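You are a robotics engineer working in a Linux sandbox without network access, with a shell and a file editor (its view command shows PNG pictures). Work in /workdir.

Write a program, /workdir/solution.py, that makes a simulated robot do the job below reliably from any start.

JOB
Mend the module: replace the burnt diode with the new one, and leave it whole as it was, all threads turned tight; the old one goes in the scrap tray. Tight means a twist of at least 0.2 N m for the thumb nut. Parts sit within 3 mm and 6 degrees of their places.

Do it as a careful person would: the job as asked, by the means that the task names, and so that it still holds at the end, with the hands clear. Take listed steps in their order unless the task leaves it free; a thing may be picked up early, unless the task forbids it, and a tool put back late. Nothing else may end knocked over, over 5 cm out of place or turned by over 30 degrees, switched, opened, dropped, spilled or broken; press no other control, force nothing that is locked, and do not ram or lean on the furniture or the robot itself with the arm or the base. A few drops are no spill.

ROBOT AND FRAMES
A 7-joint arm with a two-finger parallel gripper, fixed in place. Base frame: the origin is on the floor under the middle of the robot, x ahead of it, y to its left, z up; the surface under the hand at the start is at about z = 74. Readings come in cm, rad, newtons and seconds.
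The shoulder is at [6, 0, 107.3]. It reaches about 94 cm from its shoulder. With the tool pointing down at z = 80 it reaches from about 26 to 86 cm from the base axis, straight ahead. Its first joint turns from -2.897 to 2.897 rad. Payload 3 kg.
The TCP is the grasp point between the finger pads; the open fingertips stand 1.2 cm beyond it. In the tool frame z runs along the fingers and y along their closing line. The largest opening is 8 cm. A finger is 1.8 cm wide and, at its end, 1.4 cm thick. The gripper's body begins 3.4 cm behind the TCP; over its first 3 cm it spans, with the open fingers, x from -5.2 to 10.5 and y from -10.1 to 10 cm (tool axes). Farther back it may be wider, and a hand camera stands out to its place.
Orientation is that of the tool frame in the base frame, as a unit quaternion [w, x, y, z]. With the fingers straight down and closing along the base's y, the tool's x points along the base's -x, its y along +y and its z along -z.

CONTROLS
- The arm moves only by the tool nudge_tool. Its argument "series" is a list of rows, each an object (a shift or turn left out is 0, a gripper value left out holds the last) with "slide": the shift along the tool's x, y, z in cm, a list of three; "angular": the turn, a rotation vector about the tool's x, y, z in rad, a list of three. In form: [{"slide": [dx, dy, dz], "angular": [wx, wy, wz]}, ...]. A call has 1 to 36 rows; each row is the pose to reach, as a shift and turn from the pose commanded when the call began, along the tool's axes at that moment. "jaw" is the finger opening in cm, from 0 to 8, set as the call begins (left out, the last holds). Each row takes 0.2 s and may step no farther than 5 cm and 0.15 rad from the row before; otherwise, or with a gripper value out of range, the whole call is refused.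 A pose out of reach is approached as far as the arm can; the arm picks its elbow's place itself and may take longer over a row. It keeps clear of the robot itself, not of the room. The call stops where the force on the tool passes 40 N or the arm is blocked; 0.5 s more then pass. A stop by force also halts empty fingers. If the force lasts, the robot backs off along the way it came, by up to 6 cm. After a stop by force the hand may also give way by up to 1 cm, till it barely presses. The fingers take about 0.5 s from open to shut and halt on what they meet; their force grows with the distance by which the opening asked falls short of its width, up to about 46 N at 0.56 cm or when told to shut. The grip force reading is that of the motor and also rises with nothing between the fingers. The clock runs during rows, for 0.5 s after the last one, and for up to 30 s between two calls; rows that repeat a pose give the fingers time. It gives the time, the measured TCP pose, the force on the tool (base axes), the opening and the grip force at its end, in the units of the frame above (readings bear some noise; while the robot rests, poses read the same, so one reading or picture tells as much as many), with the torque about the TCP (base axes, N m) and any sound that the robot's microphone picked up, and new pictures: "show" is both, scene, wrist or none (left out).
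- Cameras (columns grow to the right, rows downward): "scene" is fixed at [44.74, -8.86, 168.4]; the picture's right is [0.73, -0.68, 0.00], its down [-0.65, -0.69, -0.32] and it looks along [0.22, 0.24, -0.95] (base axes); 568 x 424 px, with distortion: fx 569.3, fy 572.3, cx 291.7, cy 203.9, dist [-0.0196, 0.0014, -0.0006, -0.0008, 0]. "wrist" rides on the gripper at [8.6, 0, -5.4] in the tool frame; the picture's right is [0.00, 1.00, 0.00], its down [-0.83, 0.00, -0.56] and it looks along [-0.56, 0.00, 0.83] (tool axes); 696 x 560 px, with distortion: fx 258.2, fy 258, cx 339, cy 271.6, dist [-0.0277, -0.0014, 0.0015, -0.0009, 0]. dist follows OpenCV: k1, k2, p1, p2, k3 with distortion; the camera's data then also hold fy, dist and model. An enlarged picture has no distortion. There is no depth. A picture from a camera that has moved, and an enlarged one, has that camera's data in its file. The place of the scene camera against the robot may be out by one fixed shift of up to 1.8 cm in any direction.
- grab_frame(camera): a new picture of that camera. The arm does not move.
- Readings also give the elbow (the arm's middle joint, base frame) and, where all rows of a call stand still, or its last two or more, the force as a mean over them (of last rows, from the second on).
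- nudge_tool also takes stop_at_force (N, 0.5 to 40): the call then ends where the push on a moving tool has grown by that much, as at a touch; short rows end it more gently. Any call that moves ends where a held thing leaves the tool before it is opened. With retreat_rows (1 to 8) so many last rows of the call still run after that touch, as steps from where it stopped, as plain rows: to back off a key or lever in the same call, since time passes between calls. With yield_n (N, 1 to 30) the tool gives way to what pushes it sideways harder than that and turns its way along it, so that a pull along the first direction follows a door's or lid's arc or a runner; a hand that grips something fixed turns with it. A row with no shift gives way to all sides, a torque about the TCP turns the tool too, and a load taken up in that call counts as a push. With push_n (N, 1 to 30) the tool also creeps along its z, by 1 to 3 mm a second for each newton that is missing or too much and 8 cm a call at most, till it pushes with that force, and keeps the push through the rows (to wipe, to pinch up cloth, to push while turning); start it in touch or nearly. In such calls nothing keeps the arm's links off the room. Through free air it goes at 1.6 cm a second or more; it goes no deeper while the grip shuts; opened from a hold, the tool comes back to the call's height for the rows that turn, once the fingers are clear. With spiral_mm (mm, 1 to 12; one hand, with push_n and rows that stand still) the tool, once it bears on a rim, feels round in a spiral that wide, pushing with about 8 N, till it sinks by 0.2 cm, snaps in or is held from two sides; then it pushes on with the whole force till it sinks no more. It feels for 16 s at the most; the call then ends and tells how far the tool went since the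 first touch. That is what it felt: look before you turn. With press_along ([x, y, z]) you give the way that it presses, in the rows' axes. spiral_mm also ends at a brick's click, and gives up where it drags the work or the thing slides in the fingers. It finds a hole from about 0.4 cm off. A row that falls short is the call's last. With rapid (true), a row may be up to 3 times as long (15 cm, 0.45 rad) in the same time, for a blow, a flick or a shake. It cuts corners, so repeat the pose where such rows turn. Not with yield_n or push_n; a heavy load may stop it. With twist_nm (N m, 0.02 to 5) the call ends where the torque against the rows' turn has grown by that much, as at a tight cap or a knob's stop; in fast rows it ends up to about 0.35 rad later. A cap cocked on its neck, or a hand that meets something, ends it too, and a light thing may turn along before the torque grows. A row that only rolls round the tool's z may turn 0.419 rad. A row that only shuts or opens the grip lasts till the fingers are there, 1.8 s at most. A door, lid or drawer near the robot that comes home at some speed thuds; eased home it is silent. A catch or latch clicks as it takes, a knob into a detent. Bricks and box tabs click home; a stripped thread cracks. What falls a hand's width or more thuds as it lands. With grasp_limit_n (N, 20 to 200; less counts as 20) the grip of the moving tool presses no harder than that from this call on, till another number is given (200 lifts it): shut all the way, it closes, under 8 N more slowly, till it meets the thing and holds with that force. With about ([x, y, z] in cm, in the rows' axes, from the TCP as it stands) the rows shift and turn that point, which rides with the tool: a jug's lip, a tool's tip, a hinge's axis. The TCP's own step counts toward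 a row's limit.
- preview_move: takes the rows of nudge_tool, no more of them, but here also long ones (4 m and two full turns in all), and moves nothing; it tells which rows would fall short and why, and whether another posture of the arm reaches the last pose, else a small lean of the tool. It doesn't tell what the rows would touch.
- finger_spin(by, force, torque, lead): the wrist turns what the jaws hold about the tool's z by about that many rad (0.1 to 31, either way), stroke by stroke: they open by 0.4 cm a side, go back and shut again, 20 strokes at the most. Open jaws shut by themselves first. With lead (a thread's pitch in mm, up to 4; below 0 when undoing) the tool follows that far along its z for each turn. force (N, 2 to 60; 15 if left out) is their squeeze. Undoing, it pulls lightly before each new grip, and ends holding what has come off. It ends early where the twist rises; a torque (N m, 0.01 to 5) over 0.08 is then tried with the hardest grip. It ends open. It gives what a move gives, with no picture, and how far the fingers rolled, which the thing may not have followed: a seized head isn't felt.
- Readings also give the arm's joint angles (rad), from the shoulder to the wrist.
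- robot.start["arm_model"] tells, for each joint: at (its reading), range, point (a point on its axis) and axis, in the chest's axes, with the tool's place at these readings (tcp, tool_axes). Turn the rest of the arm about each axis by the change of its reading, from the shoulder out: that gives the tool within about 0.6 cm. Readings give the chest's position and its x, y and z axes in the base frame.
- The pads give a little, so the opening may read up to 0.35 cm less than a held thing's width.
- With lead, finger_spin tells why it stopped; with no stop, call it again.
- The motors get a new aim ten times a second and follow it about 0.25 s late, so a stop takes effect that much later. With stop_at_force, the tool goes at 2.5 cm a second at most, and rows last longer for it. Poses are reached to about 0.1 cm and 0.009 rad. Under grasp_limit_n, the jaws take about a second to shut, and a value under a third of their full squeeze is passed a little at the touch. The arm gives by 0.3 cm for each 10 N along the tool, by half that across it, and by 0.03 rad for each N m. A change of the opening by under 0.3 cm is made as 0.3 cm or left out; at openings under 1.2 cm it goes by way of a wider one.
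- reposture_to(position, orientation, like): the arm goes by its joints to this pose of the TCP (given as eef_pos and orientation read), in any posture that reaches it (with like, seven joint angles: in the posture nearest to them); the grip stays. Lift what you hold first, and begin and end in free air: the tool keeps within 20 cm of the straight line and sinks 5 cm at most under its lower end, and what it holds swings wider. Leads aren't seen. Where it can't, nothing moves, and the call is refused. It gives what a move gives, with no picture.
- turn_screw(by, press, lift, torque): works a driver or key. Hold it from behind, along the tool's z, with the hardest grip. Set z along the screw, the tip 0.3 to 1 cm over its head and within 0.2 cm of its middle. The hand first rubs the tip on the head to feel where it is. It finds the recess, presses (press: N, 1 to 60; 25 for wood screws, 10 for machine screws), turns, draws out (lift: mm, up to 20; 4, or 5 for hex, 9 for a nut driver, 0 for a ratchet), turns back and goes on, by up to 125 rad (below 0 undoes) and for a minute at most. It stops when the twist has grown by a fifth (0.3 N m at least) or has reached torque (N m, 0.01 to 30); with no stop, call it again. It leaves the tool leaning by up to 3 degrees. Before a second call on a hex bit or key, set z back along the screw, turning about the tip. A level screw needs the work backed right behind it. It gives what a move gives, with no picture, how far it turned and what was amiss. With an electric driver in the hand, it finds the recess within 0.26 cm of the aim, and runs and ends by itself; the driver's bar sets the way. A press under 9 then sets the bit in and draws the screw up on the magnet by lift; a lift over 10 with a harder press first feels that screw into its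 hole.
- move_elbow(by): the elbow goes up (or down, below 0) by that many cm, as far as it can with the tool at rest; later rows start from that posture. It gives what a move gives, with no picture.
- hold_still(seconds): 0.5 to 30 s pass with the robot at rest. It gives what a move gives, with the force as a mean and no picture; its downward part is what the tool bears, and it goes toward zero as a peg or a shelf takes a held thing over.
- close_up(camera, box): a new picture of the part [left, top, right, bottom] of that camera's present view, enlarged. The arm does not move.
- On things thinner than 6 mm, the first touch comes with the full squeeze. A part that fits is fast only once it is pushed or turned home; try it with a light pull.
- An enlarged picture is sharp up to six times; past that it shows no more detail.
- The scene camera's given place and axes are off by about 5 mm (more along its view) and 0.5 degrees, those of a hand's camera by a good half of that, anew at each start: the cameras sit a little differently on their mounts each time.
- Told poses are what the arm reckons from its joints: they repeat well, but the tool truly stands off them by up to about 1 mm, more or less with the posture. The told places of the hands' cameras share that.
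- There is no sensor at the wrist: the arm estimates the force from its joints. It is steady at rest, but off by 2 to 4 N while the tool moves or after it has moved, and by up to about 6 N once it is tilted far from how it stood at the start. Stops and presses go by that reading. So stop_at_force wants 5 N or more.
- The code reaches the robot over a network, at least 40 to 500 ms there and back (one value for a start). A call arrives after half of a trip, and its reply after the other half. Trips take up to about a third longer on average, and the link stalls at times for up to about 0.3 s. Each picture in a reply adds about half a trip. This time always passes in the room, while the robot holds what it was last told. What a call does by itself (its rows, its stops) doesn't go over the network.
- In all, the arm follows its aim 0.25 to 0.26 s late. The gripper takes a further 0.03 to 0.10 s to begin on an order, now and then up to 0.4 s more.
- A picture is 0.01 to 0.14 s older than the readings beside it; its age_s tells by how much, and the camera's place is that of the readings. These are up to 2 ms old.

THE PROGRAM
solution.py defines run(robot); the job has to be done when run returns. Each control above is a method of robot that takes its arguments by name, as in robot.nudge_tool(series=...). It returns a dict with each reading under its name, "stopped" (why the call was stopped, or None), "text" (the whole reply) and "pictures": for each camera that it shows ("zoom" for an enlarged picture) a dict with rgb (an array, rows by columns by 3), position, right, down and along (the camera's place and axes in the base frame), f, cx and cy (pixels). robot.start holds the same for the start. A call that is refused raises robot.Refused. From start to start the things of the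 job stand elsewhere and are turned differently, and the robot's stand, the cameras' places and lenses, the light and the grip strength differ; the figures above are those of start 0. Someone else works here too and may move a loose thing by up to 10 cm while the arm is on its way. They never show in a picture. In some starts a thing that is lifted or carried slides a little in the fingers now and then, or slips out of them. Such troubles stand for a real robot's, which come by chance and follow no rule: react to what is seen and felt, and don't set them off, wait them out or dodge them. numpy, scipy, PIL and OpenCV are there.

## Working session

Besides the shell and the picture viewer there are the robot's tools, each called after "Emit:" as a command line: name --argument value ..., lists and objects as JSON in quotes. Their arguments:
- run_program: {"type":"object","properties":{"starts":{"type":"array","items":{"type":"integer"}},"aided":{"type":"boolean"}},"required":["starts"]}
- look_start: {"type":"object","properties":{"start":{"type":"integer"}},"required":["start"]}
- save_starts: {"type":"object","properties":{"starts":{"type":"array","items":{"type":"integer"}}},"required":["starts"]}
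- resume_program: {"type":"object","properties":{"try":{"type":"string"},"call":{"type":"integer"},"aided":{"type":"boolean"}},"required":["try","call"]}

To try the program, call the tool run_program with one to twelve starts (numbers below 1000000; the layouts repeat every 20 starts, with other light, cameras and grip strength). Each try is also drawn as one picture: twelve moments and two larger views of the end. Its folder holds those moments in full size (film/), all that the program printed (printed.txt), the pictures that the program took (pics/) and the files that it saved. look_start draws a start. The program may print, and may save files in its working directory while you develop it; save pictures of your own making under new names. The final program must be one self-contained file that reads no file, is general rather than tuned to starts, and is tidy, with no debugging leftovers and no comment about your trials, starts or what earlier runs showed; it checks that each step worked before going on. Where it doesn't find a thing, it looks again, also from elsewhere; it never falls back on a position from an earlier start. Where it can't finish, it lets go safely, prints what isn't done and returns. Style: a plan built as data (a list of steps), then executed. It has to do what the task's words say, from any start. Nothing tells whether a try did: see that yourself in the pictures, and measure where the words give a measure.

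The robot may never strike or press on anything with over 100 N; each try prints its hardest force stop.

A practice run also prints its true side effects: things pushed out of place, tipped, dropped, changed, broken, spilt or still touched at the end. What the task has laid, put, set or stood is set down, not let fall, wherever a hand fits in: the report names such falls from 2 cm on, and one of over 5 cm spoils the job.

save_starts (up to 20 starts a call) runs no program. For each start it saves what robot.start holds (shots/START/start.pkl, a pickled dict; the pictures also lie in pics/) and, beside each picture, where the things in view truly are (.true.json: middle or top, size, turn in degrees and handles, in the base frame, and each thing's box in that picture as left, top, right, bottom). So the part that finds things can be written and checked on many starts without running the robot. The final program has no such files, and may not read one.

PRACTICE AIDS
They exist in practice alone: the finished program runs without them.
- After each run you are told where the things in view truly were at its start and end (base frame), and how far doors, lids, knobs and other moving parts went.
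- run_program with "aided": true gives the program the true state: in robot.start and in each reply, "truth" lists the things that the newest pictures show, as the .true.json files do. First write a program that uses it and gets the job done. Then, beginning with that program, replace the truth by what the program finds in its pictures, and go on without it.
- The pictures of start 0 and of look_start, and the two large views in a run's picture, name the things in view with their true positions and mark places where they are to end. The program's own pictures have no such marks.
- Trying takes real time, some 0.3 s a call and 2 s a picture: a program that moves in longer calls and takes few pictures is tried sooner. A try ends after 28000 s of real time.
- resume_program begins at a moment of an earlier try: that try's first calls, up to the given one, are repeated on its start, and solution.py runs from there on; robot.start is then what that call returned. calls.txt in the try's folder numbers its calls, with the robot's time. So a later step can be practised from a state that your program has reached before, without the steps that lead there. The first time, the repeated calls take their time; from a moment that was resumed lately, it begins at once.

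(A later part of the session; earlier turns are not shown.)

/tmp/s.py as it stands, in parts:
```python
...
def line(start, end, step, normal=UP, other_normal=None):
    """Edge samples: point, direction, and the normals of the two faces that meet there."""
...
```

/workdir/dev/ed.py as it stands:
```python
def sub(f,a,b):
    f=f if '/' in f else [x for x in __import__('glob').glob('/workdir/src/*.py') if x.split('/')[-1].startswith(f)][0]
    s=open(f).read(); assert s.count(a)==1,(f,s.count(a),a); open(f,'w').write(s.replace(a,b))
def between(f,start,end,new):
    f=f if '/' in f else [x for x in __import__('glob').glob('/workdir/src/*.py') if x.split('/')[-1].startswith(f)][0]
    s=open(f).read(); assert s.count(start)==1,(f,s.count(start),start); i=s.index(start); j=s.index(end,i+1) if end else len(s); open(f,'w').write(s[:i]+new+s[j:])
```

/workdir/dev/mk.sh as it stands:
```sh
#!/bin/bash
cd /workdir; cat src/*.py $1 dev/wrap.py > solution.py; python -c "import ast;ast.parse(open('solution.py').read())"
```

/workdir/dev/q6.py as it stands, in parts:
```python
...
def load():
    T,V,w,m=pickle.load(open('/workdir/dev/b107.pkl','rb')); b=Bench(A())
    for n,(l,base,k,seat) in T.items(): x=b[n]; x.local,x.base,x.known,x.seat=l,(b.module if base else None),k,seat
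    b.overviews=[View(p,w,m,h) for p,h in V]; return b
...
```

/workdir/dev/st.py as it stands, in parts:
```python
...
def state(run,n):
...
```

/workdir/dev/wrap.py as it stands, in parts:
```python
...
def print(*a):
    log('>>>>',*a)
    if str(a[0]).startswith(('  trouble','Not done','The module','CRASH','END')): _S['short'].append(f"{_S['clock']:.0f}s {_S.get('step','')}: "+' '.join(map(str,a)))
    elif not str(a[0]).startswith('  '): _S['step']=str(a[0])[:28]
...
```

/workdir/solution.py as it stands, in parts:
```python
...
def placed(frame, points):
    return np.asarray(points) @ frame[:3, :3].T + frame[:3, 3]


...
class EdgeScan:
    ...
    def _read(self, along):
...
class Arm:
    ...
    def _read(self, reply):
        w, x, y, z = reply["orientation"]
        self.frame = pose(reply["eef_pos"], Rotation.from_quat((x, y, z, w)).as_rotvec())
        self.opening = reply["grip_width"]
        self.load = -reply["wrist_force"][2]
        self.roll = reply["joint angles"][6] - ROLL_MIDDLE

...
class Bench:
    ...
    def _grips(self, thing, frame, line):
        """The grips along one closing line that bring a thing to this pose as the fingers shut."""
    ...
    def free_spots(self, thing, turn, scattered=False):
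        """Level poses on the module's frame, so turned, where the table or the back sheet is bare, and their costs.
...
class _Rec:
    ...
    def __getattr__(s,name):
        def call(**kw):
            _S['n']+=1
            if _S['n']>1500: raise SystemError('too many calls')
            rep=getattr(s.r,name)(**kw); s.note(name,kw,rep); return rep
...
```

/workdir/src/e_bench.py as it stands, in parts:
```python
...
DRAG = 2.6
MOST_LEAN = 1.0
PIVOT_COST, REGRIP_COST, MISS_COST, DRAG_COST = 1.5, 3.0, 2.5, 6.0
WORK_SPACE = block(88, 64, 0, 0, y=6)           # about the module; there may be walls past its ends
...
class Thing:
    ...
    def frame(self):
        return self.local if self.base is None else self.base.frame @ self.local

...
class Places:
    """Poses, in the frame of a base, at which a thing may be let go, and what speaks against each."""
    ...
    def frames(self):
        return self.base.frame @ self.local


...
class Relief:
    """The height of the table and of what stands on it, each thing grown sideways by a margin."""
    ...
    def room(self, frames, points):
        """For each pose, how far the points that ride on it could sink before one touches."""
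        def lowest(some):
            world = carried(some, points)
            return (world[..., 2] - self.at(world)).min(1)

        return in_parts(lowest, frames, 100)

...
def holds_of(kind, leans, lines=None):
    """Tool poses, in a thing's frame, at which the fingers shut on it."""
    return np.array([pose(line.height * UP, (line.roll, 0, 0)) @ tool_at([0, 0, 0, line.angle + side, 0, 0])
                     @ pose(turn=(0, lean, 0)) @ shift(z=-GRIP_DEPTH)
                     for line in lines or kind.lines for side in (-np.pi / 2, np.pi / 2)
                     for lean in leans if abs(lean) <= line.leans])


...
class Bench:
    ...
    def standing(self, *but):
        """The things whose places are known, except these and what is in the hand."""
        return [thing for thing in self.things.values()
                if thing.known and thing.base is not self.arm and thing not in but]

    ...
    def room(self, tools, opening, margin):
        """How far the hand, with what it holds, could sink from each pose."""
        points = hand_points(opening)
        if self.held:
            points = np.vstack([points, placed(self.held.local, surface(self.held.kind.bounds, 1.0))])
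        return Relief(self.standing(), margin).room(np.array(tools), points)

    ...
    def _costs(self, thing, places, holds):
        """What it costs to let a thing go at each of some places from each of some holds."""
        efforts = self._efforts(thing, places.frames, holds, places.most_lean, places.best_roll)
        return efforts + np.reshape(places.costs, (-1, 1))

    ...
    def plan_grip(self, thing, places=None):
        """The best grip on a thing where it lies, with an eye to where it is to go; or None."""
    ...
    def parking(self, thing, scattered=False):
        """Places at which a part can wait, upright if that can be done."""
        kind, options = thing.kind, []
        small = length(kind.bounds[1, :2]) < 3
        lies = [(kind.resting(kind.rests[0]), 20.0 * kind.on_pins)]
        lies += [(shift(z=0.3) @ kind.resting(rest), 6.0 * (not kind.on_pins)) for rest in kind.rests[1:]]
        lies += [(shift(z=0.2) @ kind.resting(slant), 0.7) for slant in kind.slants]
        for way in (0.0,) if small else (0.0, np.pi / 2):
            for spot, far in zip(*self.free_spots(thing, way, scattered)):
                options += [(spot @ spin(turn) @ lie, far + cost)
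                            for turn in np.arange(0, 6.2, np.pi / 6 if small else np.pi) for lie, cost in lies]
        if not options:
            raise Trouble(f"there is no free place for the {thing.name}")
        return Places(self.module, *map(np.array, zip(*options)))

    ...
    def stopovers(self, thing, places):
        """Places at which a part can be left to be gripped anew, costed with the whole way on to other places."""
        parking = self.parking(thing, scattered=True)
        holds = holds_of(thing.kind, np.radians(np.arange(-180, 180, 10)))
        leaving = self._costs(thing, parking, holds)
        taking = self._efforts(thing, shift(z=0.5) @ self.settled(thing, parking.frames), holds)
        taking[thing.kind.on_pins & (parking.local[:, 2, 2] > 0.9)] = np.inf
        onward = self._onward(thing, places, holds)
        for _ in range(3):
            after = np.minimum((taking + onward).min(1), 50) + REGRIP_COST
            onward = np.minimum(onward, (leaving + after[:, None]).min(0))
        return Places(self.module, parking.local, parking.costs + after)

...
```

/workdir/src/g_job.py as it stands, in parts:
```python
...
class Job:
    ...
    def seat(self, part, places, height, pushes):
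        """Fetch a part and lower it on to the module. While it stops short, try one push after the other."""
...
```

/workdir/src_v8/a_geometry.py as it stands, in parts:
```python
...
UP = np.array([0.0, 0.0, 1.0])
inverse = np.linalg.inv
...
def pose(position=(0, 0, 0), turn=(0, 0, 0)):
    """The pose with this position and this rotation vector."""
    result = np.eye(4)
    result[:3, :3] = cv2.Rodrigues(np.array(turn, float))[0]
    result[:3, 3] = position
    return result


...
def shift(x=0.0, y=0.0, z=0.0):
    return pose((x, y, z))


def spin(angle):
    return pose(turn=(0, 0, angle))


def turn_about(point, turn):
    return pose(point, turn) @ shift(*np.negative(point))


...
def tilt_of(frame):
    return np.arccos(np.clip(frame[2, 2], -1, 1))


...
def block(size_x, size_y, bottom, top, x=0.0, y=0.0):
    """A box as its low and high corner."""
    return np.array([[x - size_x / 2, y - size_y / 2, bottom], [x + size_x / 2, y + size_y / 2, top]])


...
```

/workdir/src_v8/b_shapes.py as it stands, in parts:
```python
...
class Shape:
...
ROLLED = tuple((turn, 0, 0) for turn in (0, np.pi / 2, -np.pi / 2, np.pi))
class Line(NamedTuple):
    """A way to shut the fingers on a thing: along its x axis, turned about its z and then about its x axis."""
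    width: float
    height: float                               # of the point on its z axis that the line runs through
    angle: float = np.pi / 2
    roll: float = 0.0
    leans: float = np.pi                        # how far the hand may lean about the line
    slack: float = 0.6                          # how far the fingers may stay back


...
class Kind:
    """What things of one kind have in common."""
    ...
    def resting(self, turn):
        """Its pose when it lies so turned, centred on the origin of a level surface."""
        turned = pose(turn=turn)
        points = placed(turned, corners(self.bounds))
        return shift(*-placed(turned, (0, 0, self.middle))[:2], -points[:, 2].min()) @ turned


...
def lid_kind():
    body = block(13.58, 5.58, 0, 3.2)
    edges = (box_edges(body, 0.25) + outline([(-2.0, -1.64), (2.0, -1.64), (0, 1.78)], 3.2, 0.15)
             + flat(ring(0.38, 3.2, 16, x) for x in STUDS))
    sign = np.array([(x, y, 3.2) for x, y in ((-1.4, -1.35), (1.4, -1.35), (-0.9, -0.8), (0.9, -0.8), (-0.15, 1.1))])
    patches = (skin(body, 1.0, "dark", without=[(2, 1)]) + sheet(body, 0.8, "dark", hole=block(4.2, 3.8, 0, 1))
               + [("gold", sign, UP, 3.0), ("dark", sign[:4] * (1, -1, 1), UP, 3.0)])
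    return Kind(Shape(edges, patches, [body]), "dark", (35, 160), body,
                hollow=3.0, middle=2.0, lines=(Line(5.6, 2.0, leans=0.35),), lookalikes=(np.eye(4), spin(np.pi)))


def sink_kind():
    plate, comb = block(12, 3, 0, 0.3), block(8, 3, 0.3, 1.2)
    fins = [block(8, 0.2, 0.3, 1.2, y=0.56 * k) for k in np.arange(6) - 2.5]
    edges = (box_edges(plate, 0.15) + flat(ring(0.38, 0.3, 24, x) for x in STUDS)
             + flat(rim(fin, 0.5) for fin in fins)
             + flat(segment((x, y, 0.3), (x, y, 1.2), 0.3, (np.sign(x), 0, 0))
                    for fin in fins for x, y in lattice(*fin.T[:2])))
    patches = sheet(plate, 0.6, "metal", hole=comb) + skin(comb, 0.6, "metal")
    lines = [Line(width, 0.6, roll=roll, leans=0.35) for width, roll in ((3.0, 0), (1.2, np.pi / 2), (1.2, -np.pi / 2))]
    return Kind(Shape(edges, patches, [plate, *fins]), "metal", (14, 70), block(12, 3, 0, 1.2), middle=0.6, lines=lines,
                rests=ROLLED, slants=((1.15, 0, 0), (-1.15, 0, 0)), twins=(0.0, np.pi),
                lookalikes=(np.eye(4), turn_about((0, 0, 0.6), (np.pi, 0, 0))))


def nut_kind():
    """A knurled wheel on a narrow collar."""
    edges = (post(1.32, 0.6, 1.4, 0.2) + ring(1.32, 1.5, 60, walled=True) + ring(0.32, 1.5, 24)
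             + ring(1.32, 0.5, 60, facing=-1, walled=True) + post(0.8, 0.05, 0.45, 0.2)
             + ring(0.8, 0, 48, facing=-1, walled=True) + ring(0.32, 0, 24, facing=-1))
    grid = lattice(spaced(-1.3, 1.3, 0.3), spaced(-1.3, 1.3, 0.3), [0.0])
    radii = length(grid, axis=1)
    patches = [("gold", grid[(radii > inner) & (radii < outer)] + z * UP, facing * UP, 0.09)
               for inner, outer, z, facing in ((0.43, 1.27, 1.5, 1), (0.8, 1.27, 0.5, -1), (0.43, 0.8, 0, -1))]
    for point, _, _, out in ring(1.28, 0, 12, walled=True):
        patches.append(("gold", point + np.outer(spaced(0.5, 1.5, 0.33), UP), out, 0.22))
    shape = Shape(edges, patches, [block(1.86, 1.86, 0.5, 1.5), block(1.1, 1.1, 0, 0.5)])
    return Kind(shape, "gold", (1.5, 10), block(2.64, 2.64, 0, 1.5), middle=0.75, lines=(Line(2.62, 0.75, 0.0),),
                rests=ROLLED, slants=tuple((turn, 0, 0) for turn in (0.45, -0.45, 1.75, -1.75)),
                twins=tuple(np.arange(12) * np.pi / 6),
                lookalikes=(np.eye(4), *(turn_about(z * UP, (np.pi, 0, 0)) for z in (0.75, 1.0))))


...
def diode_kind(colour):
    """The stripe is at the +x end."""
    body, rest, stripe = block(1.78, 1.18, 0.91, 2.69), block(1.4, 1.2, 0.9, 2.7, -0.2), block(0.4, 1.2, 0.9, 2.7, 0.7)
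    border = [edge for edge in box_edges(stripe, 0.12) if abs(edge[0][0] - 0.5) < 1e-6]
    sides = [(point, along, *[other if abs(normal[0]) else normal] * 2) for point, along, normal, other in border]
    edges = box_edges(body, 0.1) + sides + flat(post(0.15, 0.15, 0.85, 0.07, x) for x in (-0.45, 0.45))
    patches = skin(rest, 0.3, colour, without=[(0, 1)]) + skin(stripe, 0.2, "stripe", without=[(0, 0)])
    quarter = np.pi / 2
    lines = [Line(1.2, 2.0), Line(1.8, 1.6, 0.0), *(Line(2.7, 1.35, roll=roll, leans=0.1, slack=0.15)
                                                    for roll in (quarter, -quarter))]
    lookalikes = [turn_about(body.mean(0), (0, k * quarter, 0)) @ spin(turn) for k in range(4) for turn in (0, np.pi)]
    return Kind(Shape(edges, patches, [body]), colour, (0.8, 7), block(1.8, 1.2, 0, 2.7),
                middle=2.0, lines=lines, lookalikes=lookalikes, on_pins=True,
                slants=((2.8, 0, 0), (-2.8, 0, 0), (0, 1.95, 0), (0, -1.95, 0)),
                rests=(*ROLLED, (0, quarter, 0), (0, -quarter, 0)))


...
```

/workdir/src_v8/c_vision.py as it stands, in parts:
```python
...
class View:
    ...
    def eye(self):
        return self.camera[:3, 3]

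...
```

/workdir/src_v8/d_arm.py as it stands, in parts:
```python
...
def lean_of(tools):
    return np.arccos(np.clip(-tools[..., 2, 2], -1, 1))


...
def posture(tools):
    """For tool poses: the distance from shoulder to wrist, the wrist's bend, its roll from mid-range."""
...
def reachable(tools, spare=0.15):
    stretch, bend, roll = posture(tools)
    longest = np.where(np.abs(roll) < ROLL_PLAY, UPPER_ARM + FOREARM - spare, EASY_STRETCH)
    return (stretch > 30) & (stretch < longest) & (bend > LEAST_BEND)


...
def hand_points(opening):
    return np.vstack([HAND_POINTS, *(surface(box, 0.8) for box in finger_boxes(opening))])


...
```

```bash
cd /workdir && cp -r src src_v9 && cat > dev/p2.py <<'E'
from ed import *
between('b_','''    """A way to shut the fingers on a thing''','''    leans: float''','''    """A way to shut the fingers on a thing: along its x axis, turned about its z and then tipped."""
    width: float
    point: tuple                                # that the line runs through
    angle: float = np.pi / 2
    tip: tuple = (0, 0, 0)
''')
sub('b_','lines=(Line(5.6, 2.0, leans=0.35),), lookalikes=(np.eye(4), spin(np.pi)))','lines=(Line(5.6, (0, 0, 2.0), leans=0.35),),\n                lookalikes=(np.eye(4), spin(np.pi)))')
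between('b_','    lines = [Line(width, 0.6, roll=roll','def nut_kind','''    lines = [Line(width, (0, 0, 0.6), tip=tip, leans=0.35) for width, tip in zip((3.0, 1.2, 1.2), ROLLED)]
    from_below = [Line(3.0, (3.3 * end, 0, 0.3), tip=(0, 2.3 * end, 0), leans=0.1) for end in (1, -1)]
    return Kind(Shape(edges, patches, [plate, *fins]), "metal", (14, 70), block(12, 3, 0, 1.2),
                middle=0.6, lines=lines + from_below, rests=ROLLED, twins=(0.0, np.pi),
                slants=((1.15, 0, 0), (-1.15, 0, 0), (0, 1.36, 0), (0, -1.36, 0)),
                lookalikes=(np.eye(4), turn_about((0, 0, 0.6), (np.pi, 0, 0))))


''')
sub('b_','''middle=0.75, lines=(Line(2.62, 0.75, 0.0),),
                rests=ROLLED, slants=tuple((turn, 0, 0) for turn in (0.45, -0.45, 1.75, -1.75)),
                twins=tuple(np.arange(12) * np.pi / 6),
''','''middle=0.75, lines=(Line(2.62, (0, 0, 0.75), 0.0),),
                rests=ROLLED, slants=tuple((turn, 0, 0) for turn in (0.45, -0.45, 1.75, -1.75)),
                twins=tuple(np.arange(12) * np.pi / 6),
''')
between('b_','    lines = [Line(1.2, 2.0)','    lookalikes = [turn_about(body','''    lines = [Line(1.2, (0, 0, 2.0)), Line(1.8, (0, 0, 1.6), 0.0),
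             *(Line(2.7, (0, 0, 1.35), tip=tip, leans=0.1, slack=0.15) for tip in ROLLED[1:3])]
''')
sub('e_','pose(line.height * UP, (line.roll, 0, 0))','pose(line.point, line.tip)')
E
cd dev && PYTHONPATH=$PYTHONPATH:. python p2.py && cd .. && grep -n "\.height\|\.roll\b" src/*.py | head; awk 'length>120' src/*.py; cat > dev/mk174.py <<'E'
import pickle, numpy as np
from scipy.spatial.transform import Rotation as R
def P(*v):
    T=np.eye(4); T[:3,3]=v[:3]; T[:3,:3]=R.from_rotvec(np.radians(v[3:])).as_matrix(); return T
s=pickle.load(open('/workdir/dev/cache/050_start173_272.pkl','rb')); th=s['things']
def put(k,*v,base=None): th[k]=(P(*v),base,True,th[k][3])
put('module',30.45,65.59,74,0,0,-44.04); put('lid',40.79,42.53,74,0,0,-134.18); put('first nut',21.57,65.49,74.6,0,0,135.89)
put('second nut',35.49,54.08,74.6,0,0,-163.8); put('burnt diode',55.04,51.75,75,84.73,-35.84,-35.84); put('new diode',0,0,1.1,0,0,0,base='module')
put('scrap tray',54.34,51.3,74,0,0,-45.65); put('holder',18.95,88.4,74,0,0,-44.93); put('leaflet',47.36,74.84,74,0,0,-54.18)
put('heat sink',40.36,63.84,75.76,-81.41,-160.46,2.26)
s['mounting']=P(-0.1,0.06,0.29,-0.14,-0.64,0.01); s['white']={'scene':np.array([191.62,190,181.97],np.float32),'wrist':np.array([193.5,191,179.])}
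pickle.dump(s,open('/workdir/dev/cache/050_start174_326.pkl','wb'))
E
python dev/mk174.py; echo "[('050_start174',326,11,11)]" > dev/resume.txt; dev/mk.sh; grep -n "put lid\|put new diode" runs/050_start174/log.txt | sed -n 1,3p | cut -c1-150
```

```text
src/b_shapes.py:90:        steps = [length(self.points - np.roll(self.points, side, 0), axis=1, keepdims=True) for side in (-1, 1)]
src/c_vision.py:217:        before, after = np.roll(slope, 1, 1), np.roll(slope, -1, 1)
src/c_vision.py:398:    spread = np.array([0.7, 0.7, 0.7, *1.75 / np.hypot(np.roll(size, 1), np.roll(size, 2))])
src/d_arm.py:116:        self.roll = reply["joint angles"][6] - ROLL_MIDDLE
src/d_arm.py:154:        turn = wrapped(bearing(end) - bearing(start)) - (posture(target)[2] - self.roll)
src/e_bench.py:72:        self.heights = np.full((self.CELLS, self.CELLS), TABLE, np.float32)
src/e_bench.py:76:            cv2.fillConvexPoly(self.heights, cv2.convexHull(self._cells(points)), top)
src/e_bench.py:83:        return self.heights[cells[..., 1], cells[..., 0]]
src/e_bench.py:389:        self.lots = np.roll(self.lots, 700)
src/g_job.py:339:        self.bench.travel(upright_tool(point, np.clip(self.arm.roll, -2, 2)))
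    return Kind(shape, "gold", (1.5, 10), block(2.64, 2.64, 0, 1.5), middle=0.75, lines=(Line(2.62, (0, 0, 0.75), 0.0),),
37:[  43.5 #26]   put new diode note<_identify<find  [ 10.51  75.86  74.    -0.    -0.   -70.73] err [-0.09 -0.04  0.05] yaw 0.3 tilt 0
124:[ 251.3 #96]   put lid seize<pick<put_aside hand [ 30.5   65.69  76.2   -0.     0.12 -43.79] err [ 0.    0.08 -0.  ] yaw 0.2 tilt 0
130:[ 255.9 #99]   put lid lose<recover<attempt  [ 30.52  65.65  81.43  -0.     0.12 -43.79] err [-0.08 -0.16  5.23] yaw 0.2 tilt 0
```

Emit:
resume_program --try "050_start174" --call 326 --aided true

```text
start 174: the program ran to its end; ended at 2906 s after 886 calls; force stops 0; side effects: none; picture: runs/053_start174/film.png
truly, at the start (base frame, cm): upturned module middle [30.9, 65.7, 77.1], turned -44.0 degrees; diode box lid middle [30.9, 65.7, 77.8], turned -44.0 degrees; diode middle [10.6, 75.9, 75.3], turned -71.0 degrees; thumb nut middle [27.2, 69.1, 80.1], turned -44.0 degrees; thumb nut middle [34.5, 62.2, 80.1], turned -44.0 degrees; scrap tray top [53.8, 50.6, 74.4], turned -45.0 degrees; scrap tray middle [53.8, 50.6, 75.4], turned -45.0 degrees
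truly, at the end (base frame, cm): 
913s put the heat sink back:   trouble: it slipped out of the fingers
998s put the heat sink back:   trouble: it slipped out of the fingers
1344s put the heat sink back:   trouble: no grip on the heat sink suits its place
1449s put the heat sink back:   trouble: it slipped out of the fingers
1756s put the heat sink back:   trouble: no grip on the heat sink suits its place
2046s put the heat sink back:   trouble: no grip on the heat sink suits its place
2330s put the heat sink back:   trouble: no grip on the heat sink suits its place
2614s put the heat sink back:   trouble: no grip on the heat sink suits its place
2899s put the heat sink back:   trouble: no grip on the heat sink suits its place
2902s put the heat sink back: Not done: put the heat sink back
2905s put the heat sink back: END cpu 573s mem 287
```

```bash
cd /workdir; grep "put heat sink\|trouble" runs/053_start174/log.txt | cut -c1-190 | head -30; sed -n 1,30p runs/053_start174/log.txt | cut -c1-200
```

```text
[ 819.5 #5]   put heat sink check<look_closely<pick  [  40.46   63.88   75.76  -80.23 -161.06    2.26] err [-0.05  0.06 -0.04] yaw -180.0 tilt 180
[ 836.8 #10]   put heat sink seize<pick<bring hand [ 40.47  63.89  75.77  77.86 161.65   0.13] err [-0.02 -0.01 -0.03] yaw -179.4 tilt 180
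[ 845.5 #13]   put heat sink check_in_hand<hover<set_down hand [   1.9    75.73   78.49  -68.34 -166.02    0.16] err [-0.11  0.03 -0.01] yaw 179.2 tilt 179
[ 850.4 #15]   put heat sink leave<set_down<bring  [  1.98  75.66  75.2   67.46 166.88   0.  ] err [-0.12 -0.04  0.  ] yaw 180.0 tilt 180
[ 865.3 #21]   put heat sink check<look_closely<pick  [  2.02  75.62  75.2   67.74 166.77   0.  ] err [-0.08 -0.08  0.  ] yaw 179.8 tilt 180
[ 877.3 #25]   put heat sink seize<pick<bring hand [  2.03  75.63  75.2   69.1  166.08   0.36] err [-0.07  0.03  0.  ] yaw -179.2 tilt 180
[ 880.9 #28]   put heat sink check_in_hand<hover<set_down hand [   1.93   75.64   78.4   -69.02 -165.94   -0.38] err [-0.07 -0.05  0.  ] yaw 179.8 tilt 180
[ 885.8 #30]   put heat sink leave<set_down<bring  [  1.97  75.7   75.2   67.45 166.88   0.  ] err [-0.03 -0.1   0.  ] yaw 180.0 tilt 179
[ 900.3 #36]   put heat sink check<look_closely<pick  [  1.95  75.8   75.2   67.55 166.85   0.  ] err [-0.05  0.    0.  ] yaw 179.9 tilt 180
[ 911.0 #40]   put heat sink seize<pick<bring hand [  1.97  75.83  75.2   68.42 166.12   0.72] err [-0.02  0.03  0.  ] yaw 179.2 tilt 180
[ 912.6 #41] >>>>   trouble: it slipped out of the fingers
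[ 912.6 #41]   put heat sink lose<recover<attempt  [  2.    75.8   77.    68.42 166.12   0.72] err [ 0.01 -0.    1.8 ] yaw 179.2 tilt 180
[ 934.5 #51]   put heat sink note<_identify<find  [  1.87  75.87  75.14 166.16 -68.98   0.14] err [-0.13  0.07 -0.06] yaw -1.1 tilt 180
[ 954.0 #57]   put heat sink lose<drag<look_closely  [  2.38  73.32  75.14 166.16 -68.98   0.14] 
[ 977.1 #67]   put heat sink note<_identify<find  [   2.28   73.57   75.13  -69.23 -166.15    0.45] 
[ 986.1 #69]   put heat sink check<look_closely<pick  [   2.29   73.56   75.13  -69.3  -166.12    0.45] 
[ 997.2 #73]   put heat sink seize<pick<bring hand [  2.27  73.54  75.13  70.36 165.55   0.18] err [-0.03  0.04 -0.07] yaw 178.9 tilt 180
[ 998.5 #74] >>>>   trouble: it slipped out of the fingers
[ 998.5 #74]   put heat sink lose<recover<attempt  [  2.25  73.55  76.81  70.36 165.55   0.18] err [-0.05  0.05  1.61] yaw 179.9 tilt 180
[1020.2 #84]   put heat sink note<_identify<find  [   2.21   73.48   75.2   -71.03 -165.39   -0.  ] err [-0.09 -0.02  0.  ] yaw 179.5 tilt 180
[1040.2 #90]   put heat sink lose<drag<look_closely  [   1.71   70.93   75.2   -71.03 -165.39   -0.  ] 
[1063.3 #100]   put heat sink note<_identify<find  [  1.82  71.09  75.1  165.34 -70.81  -0.23] 
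[1072.5 #102]   put heat sink check<look_closely<pick  [  1.73  71.13  75.1  165.24 -71.06  -0.23] 
[1084.3 #106]   put heat sink seize<pick<bring hand [  1.74  71.13  75.1  157.21 -87.42  -0.36] err [-0.06  0.03 -0.1 ] yaw 0.8 tilt 179
[1088.7 #109]   put heat sink check_in_hand<hover<set_down hand [   1.97   75.54   78.56 -165.86   68.94    1.65] err [-0.14 -0.05 -0.04] yaw -0.1 tilt 179
[1094.0 #111]   put heat sink leave<set_down<bring  [  1.98  75.65  75.2  166.9  -67.42  -0.  ] err [-0.02 -0.05  0.  ] yaw -1.0 tilt 179
[1108.9 #117]   put heat sink check<look_closely<pick  [  1.95  75.69  75.2  166.94 -67.3   -0.  ] err [-0.05 -0.01  0.  ] yaw 0.1 tilt 180
[1120.5 #121]   put heat sink seize<pick<bring hand [   1.98   75.72   75.2  -166.19   69.14   -0.18] err [-0.02  0.02  0.  ] yaw -1.2 tilt 180
[1124.1 #124]   put heat sink check_in_hand<hover<set_down hand [   1.86   75.62   78.47 -166.81   67.07    0.64] err [-0.15  0.02 -0.03] yaw -0.8 tilt 180
[1129.3 #126]   put heat sink leave<set_down<bring  [  1.94  75.64  75.2  166.9  -67.41   0.  ] err [-0.16 -0.06  0.  ] yaw -1.0 tilt 180
[   0.0 #0] >>>> put the heat sink back
[ 810.8 #1]      nudge_ _send<follow<_cross 3 {'jaw': 8.0} [30.46 65.53 85.92] F [0.3, 0.4, 0.4] w 8.0 0.1 q7 -0.974
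[ 810.8 #2] fit inspect<bring<seat pic [2] share 0.84 change [-0.01 -0.05  0.    0.    0.    0.02] 0.1s
[ 810.8 #2]   put module inspect<bring<seat  [ 30.44  65.54  74.     0.     0.   -44.02] err [-0.06 -0.06  0.05] yaw -0.0 tilt 0
[ 817.7 #3]      nudge_ _send<follow<_cross 27 {'jaw': np.float64(6.3)} [41.16 61.36 81.27] F [-0.2, 3.2, 0.3] w 6.32 0.1 q7 0.777
[ 819.5 #4]      nudge_ _send<follow<_cross 6 {'jaw': np.float64(6.3)} [42.73 60.76 80.58] F [0.9, 3.3, 1.5] w 6.32 0.1 q7 1.079
[ 819.5 #5] fit fit_simplest<_fit_loose<check pic [3] share 0.79 change [ 0.1   0.04  0.   -0.    0.    0.84] 0.0s
[ 819.5 #5]   put heat sink check<look_closely<pick  [  40.46   63.88   75.76  -80.23 -161.06    2.26] err [-0.05  0.06 -0.04] yaw -180.0 tilt 180
[ 829.6 #6]      nudge_ _send<follow<_cross 27 {'jaw': np.float64(4.8)} [42.65 61.03 80.34] F [1.6, 1.2, 0.1] w 4.8 0.0 q7 -0.702
[ 831.4 #7]      nudge_ _send<follow<_cross 6 {'jaw': np.float64(4.8)} [42.65 61.03 80.36] F [1.3, 2.1, 0.2] w 4.8 0.1 q7 -1.009
[ 832.4 #8]      nudge_ _send<follow<move 2 {} [42.66 61.02 80.36] F [1.2, 2.1, 0.2] w 4.8 0.0 q7 -1.007
[ 835.6 #9]      nudge_ _send<follow<feel 13 {'stop_at_force': 6.0} [42.65 61.13 76.3 ] F [0.5, 1.7, 0.9] w 4.8 0.0 q7 -0.998
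[ 836.8 #10]      nudge_ _send<set_jaw<seize 2 {'jaw': 0} [42.66 61.14 76.31] F [0.7, 1.6, 0.8] w 2.92 46.9 q7 -0.998
[ 836.8 #10]   put heat sink seize<pick<bring hand [ 40.47  63.89  75.77  77.86 161.65   0.13] err [-0.02 -0.01 -0.03] yaw -179.4 tilt 180
[ 838.8 #11]      nudge_ _send<follow<lift 7 {} [42.71 61.05 79.13] F [0.3, 0.9, 1.4] w 2.92 47.0 q7 -1.004
[ 845.5 #12]      nudge_ _send<follow<_cross 29 {} [ 4.54 73.24 78.98] F [1.6, 2.0, 0.9] w 2.92 47.0 q7 -0.578
[ 845.5 #13] fit fit_simplest<check_in_hand<hover pic [4] share 0.84 change [ 0.04  0.02 -0.07  0.    0.69  0.44] 0.0s
[ 845.5 #13] fit fit_simplest<check_in_hand<hover pic [4] share 0.90 change [-0.11  0.04 -0.02  0.   -0.34  0.8 ] 0.0s
[ 845.5 #13] fit fit_simplest<check_in_hand<hover pic [4] share 0.92 change [-0.12  0.04 -0.02  0.   -0.42  0.82] 0.0s
[ 845.5 #13]   put heat sink check_in_hand<hover<set_down hand [   1.9    75.73   78.49  -68.34 -166.02    0.16] err [-0.11  0.03 -0.01] yaw 179.2 tilt 179
[ 846.8 #14]      nudge_ _send<follow<move 2 {} [ 4.65 73.23 79.05] F [0.5, 2.3, 1.4] w 2.92 47.1 q7 -0.581
[ 850.4 #15]      nudge_ _send<follow<feel 15 {'stop_at_force': 6.0} [ 4.61 73.23 75.67] F [0.0, 1.7, 1.1] w 2.92 46.6 q7 -0.578 stopped in row 15: the force on the tool changed by as much as was aske
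[ 850.4 #15]   put heat sink leave<set_down<bring  [  1.98  75.66  75.2   67.46 166.88   0.  ] err [-0.12 -0.04  0.  ] yaw 180.0 tilt 180
[ 851.6 #16]      nudge_ _send<set_jaw<let_go 2 {'jaw': np.float64(4.3)} [ 4.61 73.22 75.66] F [0.1, 1.7, 0.9] w 4.33 0.2 q7 -0.578
[ 853.8 #17]      nudge_ _send<follow<move 8 {} [ 4.65 73.22 79.69] F [0.6, 1.3, 0.2] w 4.33 0.0 q7 -0.583
[ 857.0 #18]      nudge_ _send<follow<_cross 13 {'jaw': 8.0} [30.47 65.52 86.01] F [1.3, 1.5, 0.6] w 8.0 0.1 q7 -0.965
[ 857.0 #19] fit inspect<bring<seat pic [5] share 0.85 change [-0.    0.04  0.    0.    0.    0.  ] 0.1s
[ 857.0 #19]   put module inspect<bring<seat  [ 30.44  65.58  74.     0.     0.   -44.02] err [-0.06 -0.02  0.05] yaw -0.0 tilt 0
[ 865.3 #20]      nudge_ _send<follow<_cross 14 {'jaw': np.float64(6.8)} [ 2.08 75.65 79.43] F [0.7, 2.2, 1.1] w 6.79 0.0 q7 -0.592
[ 865.3 #21] fit fit_simplest<_fit_loose<check pic [6] share 0.88 change [ 0.04 -0.04  0.    0.   -0.   -0.19] 0.0s
```

```bash
cd /workdir/dev && export OMP_NUM_THREADS=1 OPENBLAS_NUM_THREADS=1 PYTHONPATH=$PYTHONPATH:. && head -20 rp.py && cat > t_s.py <<'E'
from st import *
job=state('050_start174',326); b=job.bench; s=b['heat sink']
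places=Places(b.module,s.seat[None],most_lean=0.25)
g=b.plan_grip(s,places); print('grip',g.hold.round(2),g.effort,g.doubt,lean_of(g.tool))
s.put(s.frame); s.base=job.arm; s.local=inverse(g.hold)
st=b.stopovers(s,places)
c=b._costs(s,st,g.hold[None])[:,0]
tl=np.array([round(tilt_of(f),2) for f in st.local]); xz=np.round(np.abs(st.local[:,2,0]),1)
for k in sorted(set(zip(tl,xz))):
    m=(tl==k[0])&(xz==k[1]); t=st.frames[m]@g.hold
    print(k,m.sum(),'place cost',st.costs[m].min().round(1),'total',c[m].min().round(1),'lean',lean_of(t).min().round(2),'reach',reachable(t).sum())
E
time python t_s.py
```

```text
"""replay a recorded run: job=replay(run,ncalls)"""
import sys; sys.path.insert(0,'/workdir/dev')
import dl
from dl import *
class Stop(BaseException): pass
class Replay:
    class Refused(Exception): pass
    def __init__(s,run,upto):
        s.calls=pickle.load(open(f'/workdir/runs/{run}/calls.pkl','rb')); s.P=sorted(glob.glob(f'/workdir/runs/{run}/pics/*.png')); s.n=0; s.upto=upto
        s.start=s.full(s.calls[0][2])
    def full(s,rep):
        return {**rep,'pictures':{c:{**p,'rgb':cv2.imread(s.P[p['no']])[...,::-1].copy()} for c,p in rep.get('pictures',{}).items()}}
    def __getattr__(s,name):
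        def call(**kw):
            if s.n>=s.upto: raise Stop
            s.n+=1; nm,_,rep=s.calls[s.n]; assert nm==name,(s.n,nm,name); return s.full(rep)
        return call
def replay(run,upto):
    r=Replay(run,upto); job=Job(r); job.robot=r
    try:
grip [[ 0.67  0.    0.75 -3.9 ]
 [-0.    1.   -0.    0.  ]
 [-0.75  0.    0.67 -0.83]
 [ 0.    0.    0.    1.  ]] 6.452739924777662 0.0 0.8313236084101512
(np.float64(0.0), np.float64(0.0)) 6 place cost 4.5 total inf lean 2.3 reach 3
(np.float64(1.15), np.float64(0.0)) 12 place cost 5.2 total inf lean 1.85 reach 5
(np.float64(1.36), np.float64(1.0)) 12 place cost 5.2 total 9.7 lean 0.94 reach 5
(np.float64(1.57), np.float64(0.0)) 12 place cost 17.0 total inf lean 1.57 reach 5
(np.float64(3.14), np.float64(0.0)) 6 place cost 60.5 total inf lean 0.84 reach 3
real	0m1.988s
user	0m1.504s
sys	0m0.260s
```

```bash
cd /workdir && grep -c from_below runs/053_start174/solution.py; cd dev; export OMP_NUM_THREADS=1 OPENBLAS_NUM_THREADS=1 PYTHONPATH=$PYTHONPATH:.; cat > t_s.py <<'E'
from st import *
job=state('050_start174',326); b=job.bench; s=b['heat sink']
s.put(pose((40.46,63.88,75.76),np.radians([-80.23,-161.06,2.26])))
places=Places(b.module,s.seat[None],most_lean=0.25)
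c=pickle.load(open('/workdir/runs/053_start174/calls.pkl','rb'))
job.arm._read(c[10][2]); print('real hold',(inverse(s.frame)@job.arm.frame).round(2), lean_of(job.arm.frame))
for line in s.kind.lines:
    gs=b._grips(s,s.frame,line); print(line,len(gs),[(round(g.effort,1),round(float(lean_of(g.tool)),2)) for g in gs])
g=b.plan_grip(s,places); print('grip',g.hold.round(2),g.effort,g.doubt,lean_of(g.tool))
print([len(b.free_spots(s,w,True)[0]) for w in (0,np.pi/2)], [placed(b.module.frame,b.free_spots(s,w,True)[0][:,:3,3]).round() for w in (0,np.pi/2)])
E
python t_s.py
```

```text
2
real hold [[-1.   -0.03 -0.03 -3.52]
 [ 0.03 -1.    0.03  0.09]
 [-0.03  0.03  1.   -0.52]
 [ 0.    0.    0.    1.  ]] 0.03984131890676676
Line(width=3.0, point=(0, 0, 0.6), angle=1.5707963267948966, tip=(0, 0, 0), leans=0.35, slack=0.6) 0 []
Line(width=1.2, point=(0, 0, 0.6), angle=1.5707963267948966, tip=(1.5707963267948966, 0, 0), leans=0.35, slack=0.6) 0 []
Line(width=1.2, point=(0, 0, 0.6), angle=1.5707963267948966, tip=(-1.5707963267948966, 0, 0), leans=0.35, slack=0.6) 0 []
Line(width=3.0, point=(3.3, 0, 0.3), angle=1.5707963267948966, tip=(0, 2.3, 0), leans=0.1, slack=0.6) 0 []
Line(width=3.0, point=(-3.3, 0, 0.3), angle=1.5707963267948966, tip=(0, -2.3, 0), leans=0.1, slack=0.6) 0 []
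grip [[-1.    0.   -0.03 -3.56]
 [-0.   -1.   -0.    0.  ]
 [-0.03 -0.    1.   -0.54]
 [ 0.    0.    0.    1.  ]] 0.14398125903494877 4.517565833896885 0.04227437082241301
[1, 2] [array([[ 2., 76., 74.]]), array([[47., 38., 74.],
       [46., 37., 74.]])]
```

```bash
cd /workdir/dev; export OMP_NUM_THREADS=1 OPENBLAS_NUM_THREADS=1 PYTHONPATH=$PYTHONPATH:.; cat > t_s.py <<'E'
from st import *
job=state('050_start174',326); b=job.bench; s=b['heat sink']
def show(F):
    print('at',F[:3,3].round(1),'module frame',placed(inverse(b.module.frame),F[:3,3]).round(1))
    for line in s.kind.lines[3:]:
        t=F@holds_of(s.kind,[-0.087,0,0.087],[line])
        print(' lean',lean_of(t).round(2),'reach',reachable(t)*1,reachable(shift(z=4)@t)*1,'post',np.array(posture(t))[:,[1,4]].round(2).tolist(),'room',Relief(b.standing(s),0.25).room(t,hand_points(4.3)).round(1))
show(pose((40.46,63.88,75.76),np.radians([-80.23,-161.06,2.26])))
for w in (0,np.pi/2):
    for f in b.free_spots(s,w,True)[0]: show(b.module.frame@f@s.kind.resting((np.pi,0,0)))
E
python t_s.py
```

```text
at [40.5 63.9 75.8] module frame [8.4 5.7 1.8]
 lean [0.94 0.85 0.77 0.77 0.85 0.94] reach [0 0 0 0 0 0] [0 0 0 0 0 0] post [[76.44, 76.44], [1.93, 1.93], [2.95, -0.19]] room [-5.5 -4.4 -3.4 -2.  -2.6 -3.3]
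 lean [0.74 0.83 0.92 0.92 0.83 0.74] reach [1 1 1 1 1 1] [1 1 1 1 1 1] post [[60.99, 60.99], [0.75, 0.75], [2.29, -0.85]] room [-0.8 -1.3 -1.7 -5.8 -4.8 -3.8]
at [ 2.  75.7 75.2] module frame [-27.5 -12.5   1.2]
 lean [0.93 0.84 0.75 0.75 0.84 0.93] reach [1 1 1 1 1 1] [1 1 1 1 1 1] post [[58.76, 58.76], [0.29, 0.29], [-0.58, 2.56]] room [-5.8 -4.7 -3.7 -0.8 -1.4 -2.1]
 lean [0.75 0.84 0.93 0.93 0.84 0.75] reach [0 0 0 0 0 0] [0 0 0 0 0 0] post [[85.06, 85.06], [2.11, 2.11], [0.1, -3.04]] room [-0.  -0.  -0.1 -3.8 -2.7 -1.7]
at [47.2 38.3 75.2] module frame [31.  -8.   1.2]
 lean [0.93 0.84 0.75 0.75 0.84 0.93] reach [0 1 1 1 1 0] [0 1 1 1 1 0] post [[70.62, 70.62], [2.08, 2.08], [-2.4, 0.74]] room [-11.7  -6.1  -4.5  -1.6  -6.1 -11.7]
 lean [0.75 0.84 0.93 0.93 0.84 0.75] reach [0 0 0 0 0 0] [0 0 0 0 0 0] post [[39.58, 39.58], [-0.79, -0.79], [-2.62, 0.52]] room [-1.5 -1.7 -1.9 -3.8 -2.7 -1.7]
at [46.1 37.2 75.2] module frame [31.  -9.5  1.2]
 lean [0.93 0.84 0.75 0.75 0.84 0.93] reach [1 1 1 1 1 1] [1 1 1 1 1 1] post [[69.14, 69.14], [1.99, 1.99], [-2.4, 0.74]] room [-8.7 -5.5 -4.5 -1.5 -3.1 -8.7]
 lean [0.75 0.84 0.93 0.93 0.84 0.75] reach [0 0 0 0 0 0] [0 0 0 0 0 0] post [[38.41, 38.41], [-0.82, -0.82], [-2.64, 0.5]] room [-1.5 -1.7 -1.9 -3.8 -2.7 -1.7]
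```

```bash
cd /workdir/dev; export OMP_NUM_THREADS=1 OPENBLAS_NUM_THREADS=1 PYTHONPATH=$PYTHONPATH:.; python - <<'E'
from ed import *
sub('b_','tip=(0, 2.3 * end, 0), leans=0.1','tip=(0, 2.6 * end, 0), leans=0.2')
sub('b_','''middle=0.75, lines=(Line(2.62, (0, 0, 0.75), 0.0),),
                rests=ROLLED, slants=tuple((turn, 0, 0) for turn in (0.45, -0.45, 1.75, -1.75)),
                twins=tuple(np.arange(12) * np.pi / 6),
''','''middle=0.75, rests=ROLLED,
                lines=(Line(2.62, (0, 0, 0.75), 0.0),), twins=tuple(np.arange(12) * np.pi / 6),
                slants=tuple((turn, 0, 0) for turn in (0.45, -0.45, 1.75, -1.75)),
''')
sub('e_','MOST_LEAN = 1.0\n','MOST_LEAN, MOST_PARKING_LEAN = 1.0, 1.35\n')
sub('e_','return Places(self.module, *map(np.array, zip(*options)))','return Places(self.module, *map(np.array, zip(*options)), MOST_PARKING_LEAN)')
sub('e_','parking.costs + after)','parking.costs + after, parking.most_lean)')
E
cat > t_s.py <<'E'
from st import *
job=state('050_start174',326); b=job.bench; s=b['heat sink']
places=Places(b.module,s.seat[None],most_lean=0.25)
for F in [pose((40.46,63.88,75.76),np.radians([-80.23,-161.06,2.26])), pose((1.98,75.66,75.2),np.radians([67.46,166.88,0]))]+[b.module.frame@shift(*p)@spin(a)@s.kind.resting((np.pi,0,0)) for p,a in (((0,-7,0.6),0),((-10,-17,0),0.5),((12,-16,0),1.0),((-22,0,0),1.4),((0,7.5,0.6),0.1))]:
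    s.put(F); g=b.plan_grip(s,places)
    if g is None: print('none'); continue
    st=b.stopovers(s,places); c=b._costs(s,st,g.hold[None])[:,0]; k=c.argmin()
    print(F[:3,3].round(),'grip lean',lean_of(g.tool).round(2),'effort',round(g.effort,1),round(g.doubt,1),'-> tilt',tilt_of(st.local[k]).round(2),'cost',c[k].round(1),'lean',lean_of(st.frames[k]@g.hold).round(2),st.frames[k][:3,3].round())
E
time python t_s.py
```

```text
[40. 64. 76.] grip lean 0.62 effort 4.4 0.0 -> tilt 1.36 cost 10.9 lean 1.15 [ 2. 75. 80.]
[ 2. 76. 75.] grip lean 0.63 effort 4.8 0.0 -> tilt 1.36 cost 10.1 lean 1.15 [ 2. 75. 80.]
[26. 61. 76.] grip lean 0.05 effort 0.7 5.0 -> tilt 3.14 cost 60.4 lean 0.0 [ 2. 76. 76.]
[11. 60. 75.] grip lean 0.72 effort 3.5 0.0 -> tilt 1.36 cost 9.8 lean 1.07 [ 2. 75. 80.]
[28. 46. 75.] grip lean 0.72 effort 3.7 0.0 -> tilt 1.36 cost 10.2 lean 1.07 [ 2. 75. 80.]
[15. 81. 75.] grip lean 0.63 effort 3.3 0.0 -> tilt 1.36 cost 10.2 lean 1.15 [ 2. 75. 80.]
[36. 71. 76.] grip lean 0.09 effort 3.2 7.2 -> tilt 3.14 cost 61.5 lean 0.07 [46. 37. 76.]
real	0m12.125s
user	0m11.843s
sys	0m0.272s
```

```bash
cd /workdir && dev/mk.sh && sed -i "s/if _S\['n'\]>1500/if _S['n']>60/" solution.py && grep -n "_S\['n'\]>" solution.py
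```

```text
2342:            if _S['n']>60: raise SystemError('too many calls')
```

Emit:
resume_program --try "050_start174" --call 326 --aided true

```text
start 174: the program ran to its end; ended at 938 s after 60 calls; force stops 0; side effects: jb sink is still touched; picture: runs/054_start174/film.png
truly, at the start (base frame, cm): upturned module middle [30.9, 65.7, 77.1], turned -44.0 degrees; diode box lid middle [30.9, 65.7, 77.8], turned -44.0 degrees; diode middle [10.6, 75.9, 75.3], turned -71.0 degrees; thumb nut middle [27.2, 69.1, 80.1], turned -44.0 degrees; thumb nut middle [34.5, 62.2, 80.1], turned -44.0 degrees; scrap tray top [53.8, 50.6, 74.4], turned -45.0 degrees; scrap tray middle [53.8, 50.6, 75.4], turned -45.0 degrees
truly, at the end (base frame, cm): upturned module middle [30.5, 65.6, 77.1], turned -44.0 degrees; heat sink middle [30.6, 65.7, 78.4], turned 136.0 degrees; diode box lid middle [38.1, 43.6, 75.6], turned -134.0 degrees; diode middle [32.5, 63.7, 76.5], turned -44.0 degrees; thumb nut middle [21.5, 65.4, 75.3], turned -64.0 degrees; thumb nut middle [35.5, 54.0, 75.3], turned 8.0 degrees; burnt diode middle [54.2, 50.8, 75.0], turned -45.0 degrees; scrap tray top [53.9, 50.7, 74.4], turned -45.0 degrees; diode holder middle [19.8, 87.4, 74.8], turned -45.0 degrees; leaflet middle [55.0, 80.7, 87.3], turned -53.0 degrees; scrap tray middle [53.9, 50.7, 75.4], turned -45.0 degrees
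886s put the heat sink back:   trouble: it slipped out of the fingers
938s put the heat sink back: CRASH ion.py", line 1027, in feel
    if self.follow([shift(*way * mark / span) @ start for mark in marks], stop_at_force=TOUCH):
       ~~~~~~~~~~~^^^^^^^^^^^^^^^^^^^^^^^^^^^^^^^^^^^^^^^^^^^^^^^^^^^^^^^^^^^^^^^^^^^^^^^^^^^^
  File "solution.py", line 990, in follow
    self._send(steps, **options)
    ~~~~~~~~~~^^^^^^^^^^^^^^^^^^
  File "solution.py", line 983, in _send
    return self._order(self.robot.nudge_tool, self.aim @ pose(*steps[-1]), series=series, **options)
           ~~~~~~~~~~~^^^^^^^^^^^^^^^^^^^^^^^^^^^^^^^^^^^^^^^^^^^^^^^^^^^^^^^^^^^^^^^^^^^^^^^^^^^^^^
  File "solution.py", line 2347, in _order
    r=_ord(self,control,aim,**k)
  File "solution.py", line 971, in _order
    reply = control(**arguments)
  File "solution.py", line 2342, in call
    if _S['n']>60: raise SystemError('too many calls')
                   ^^^^^^^^^^^^^^^^^^^^^^^^^^^^^^^^^^^
SystemError: too many calls

938s put the heat sink back: END cpu 17s mem 285
```

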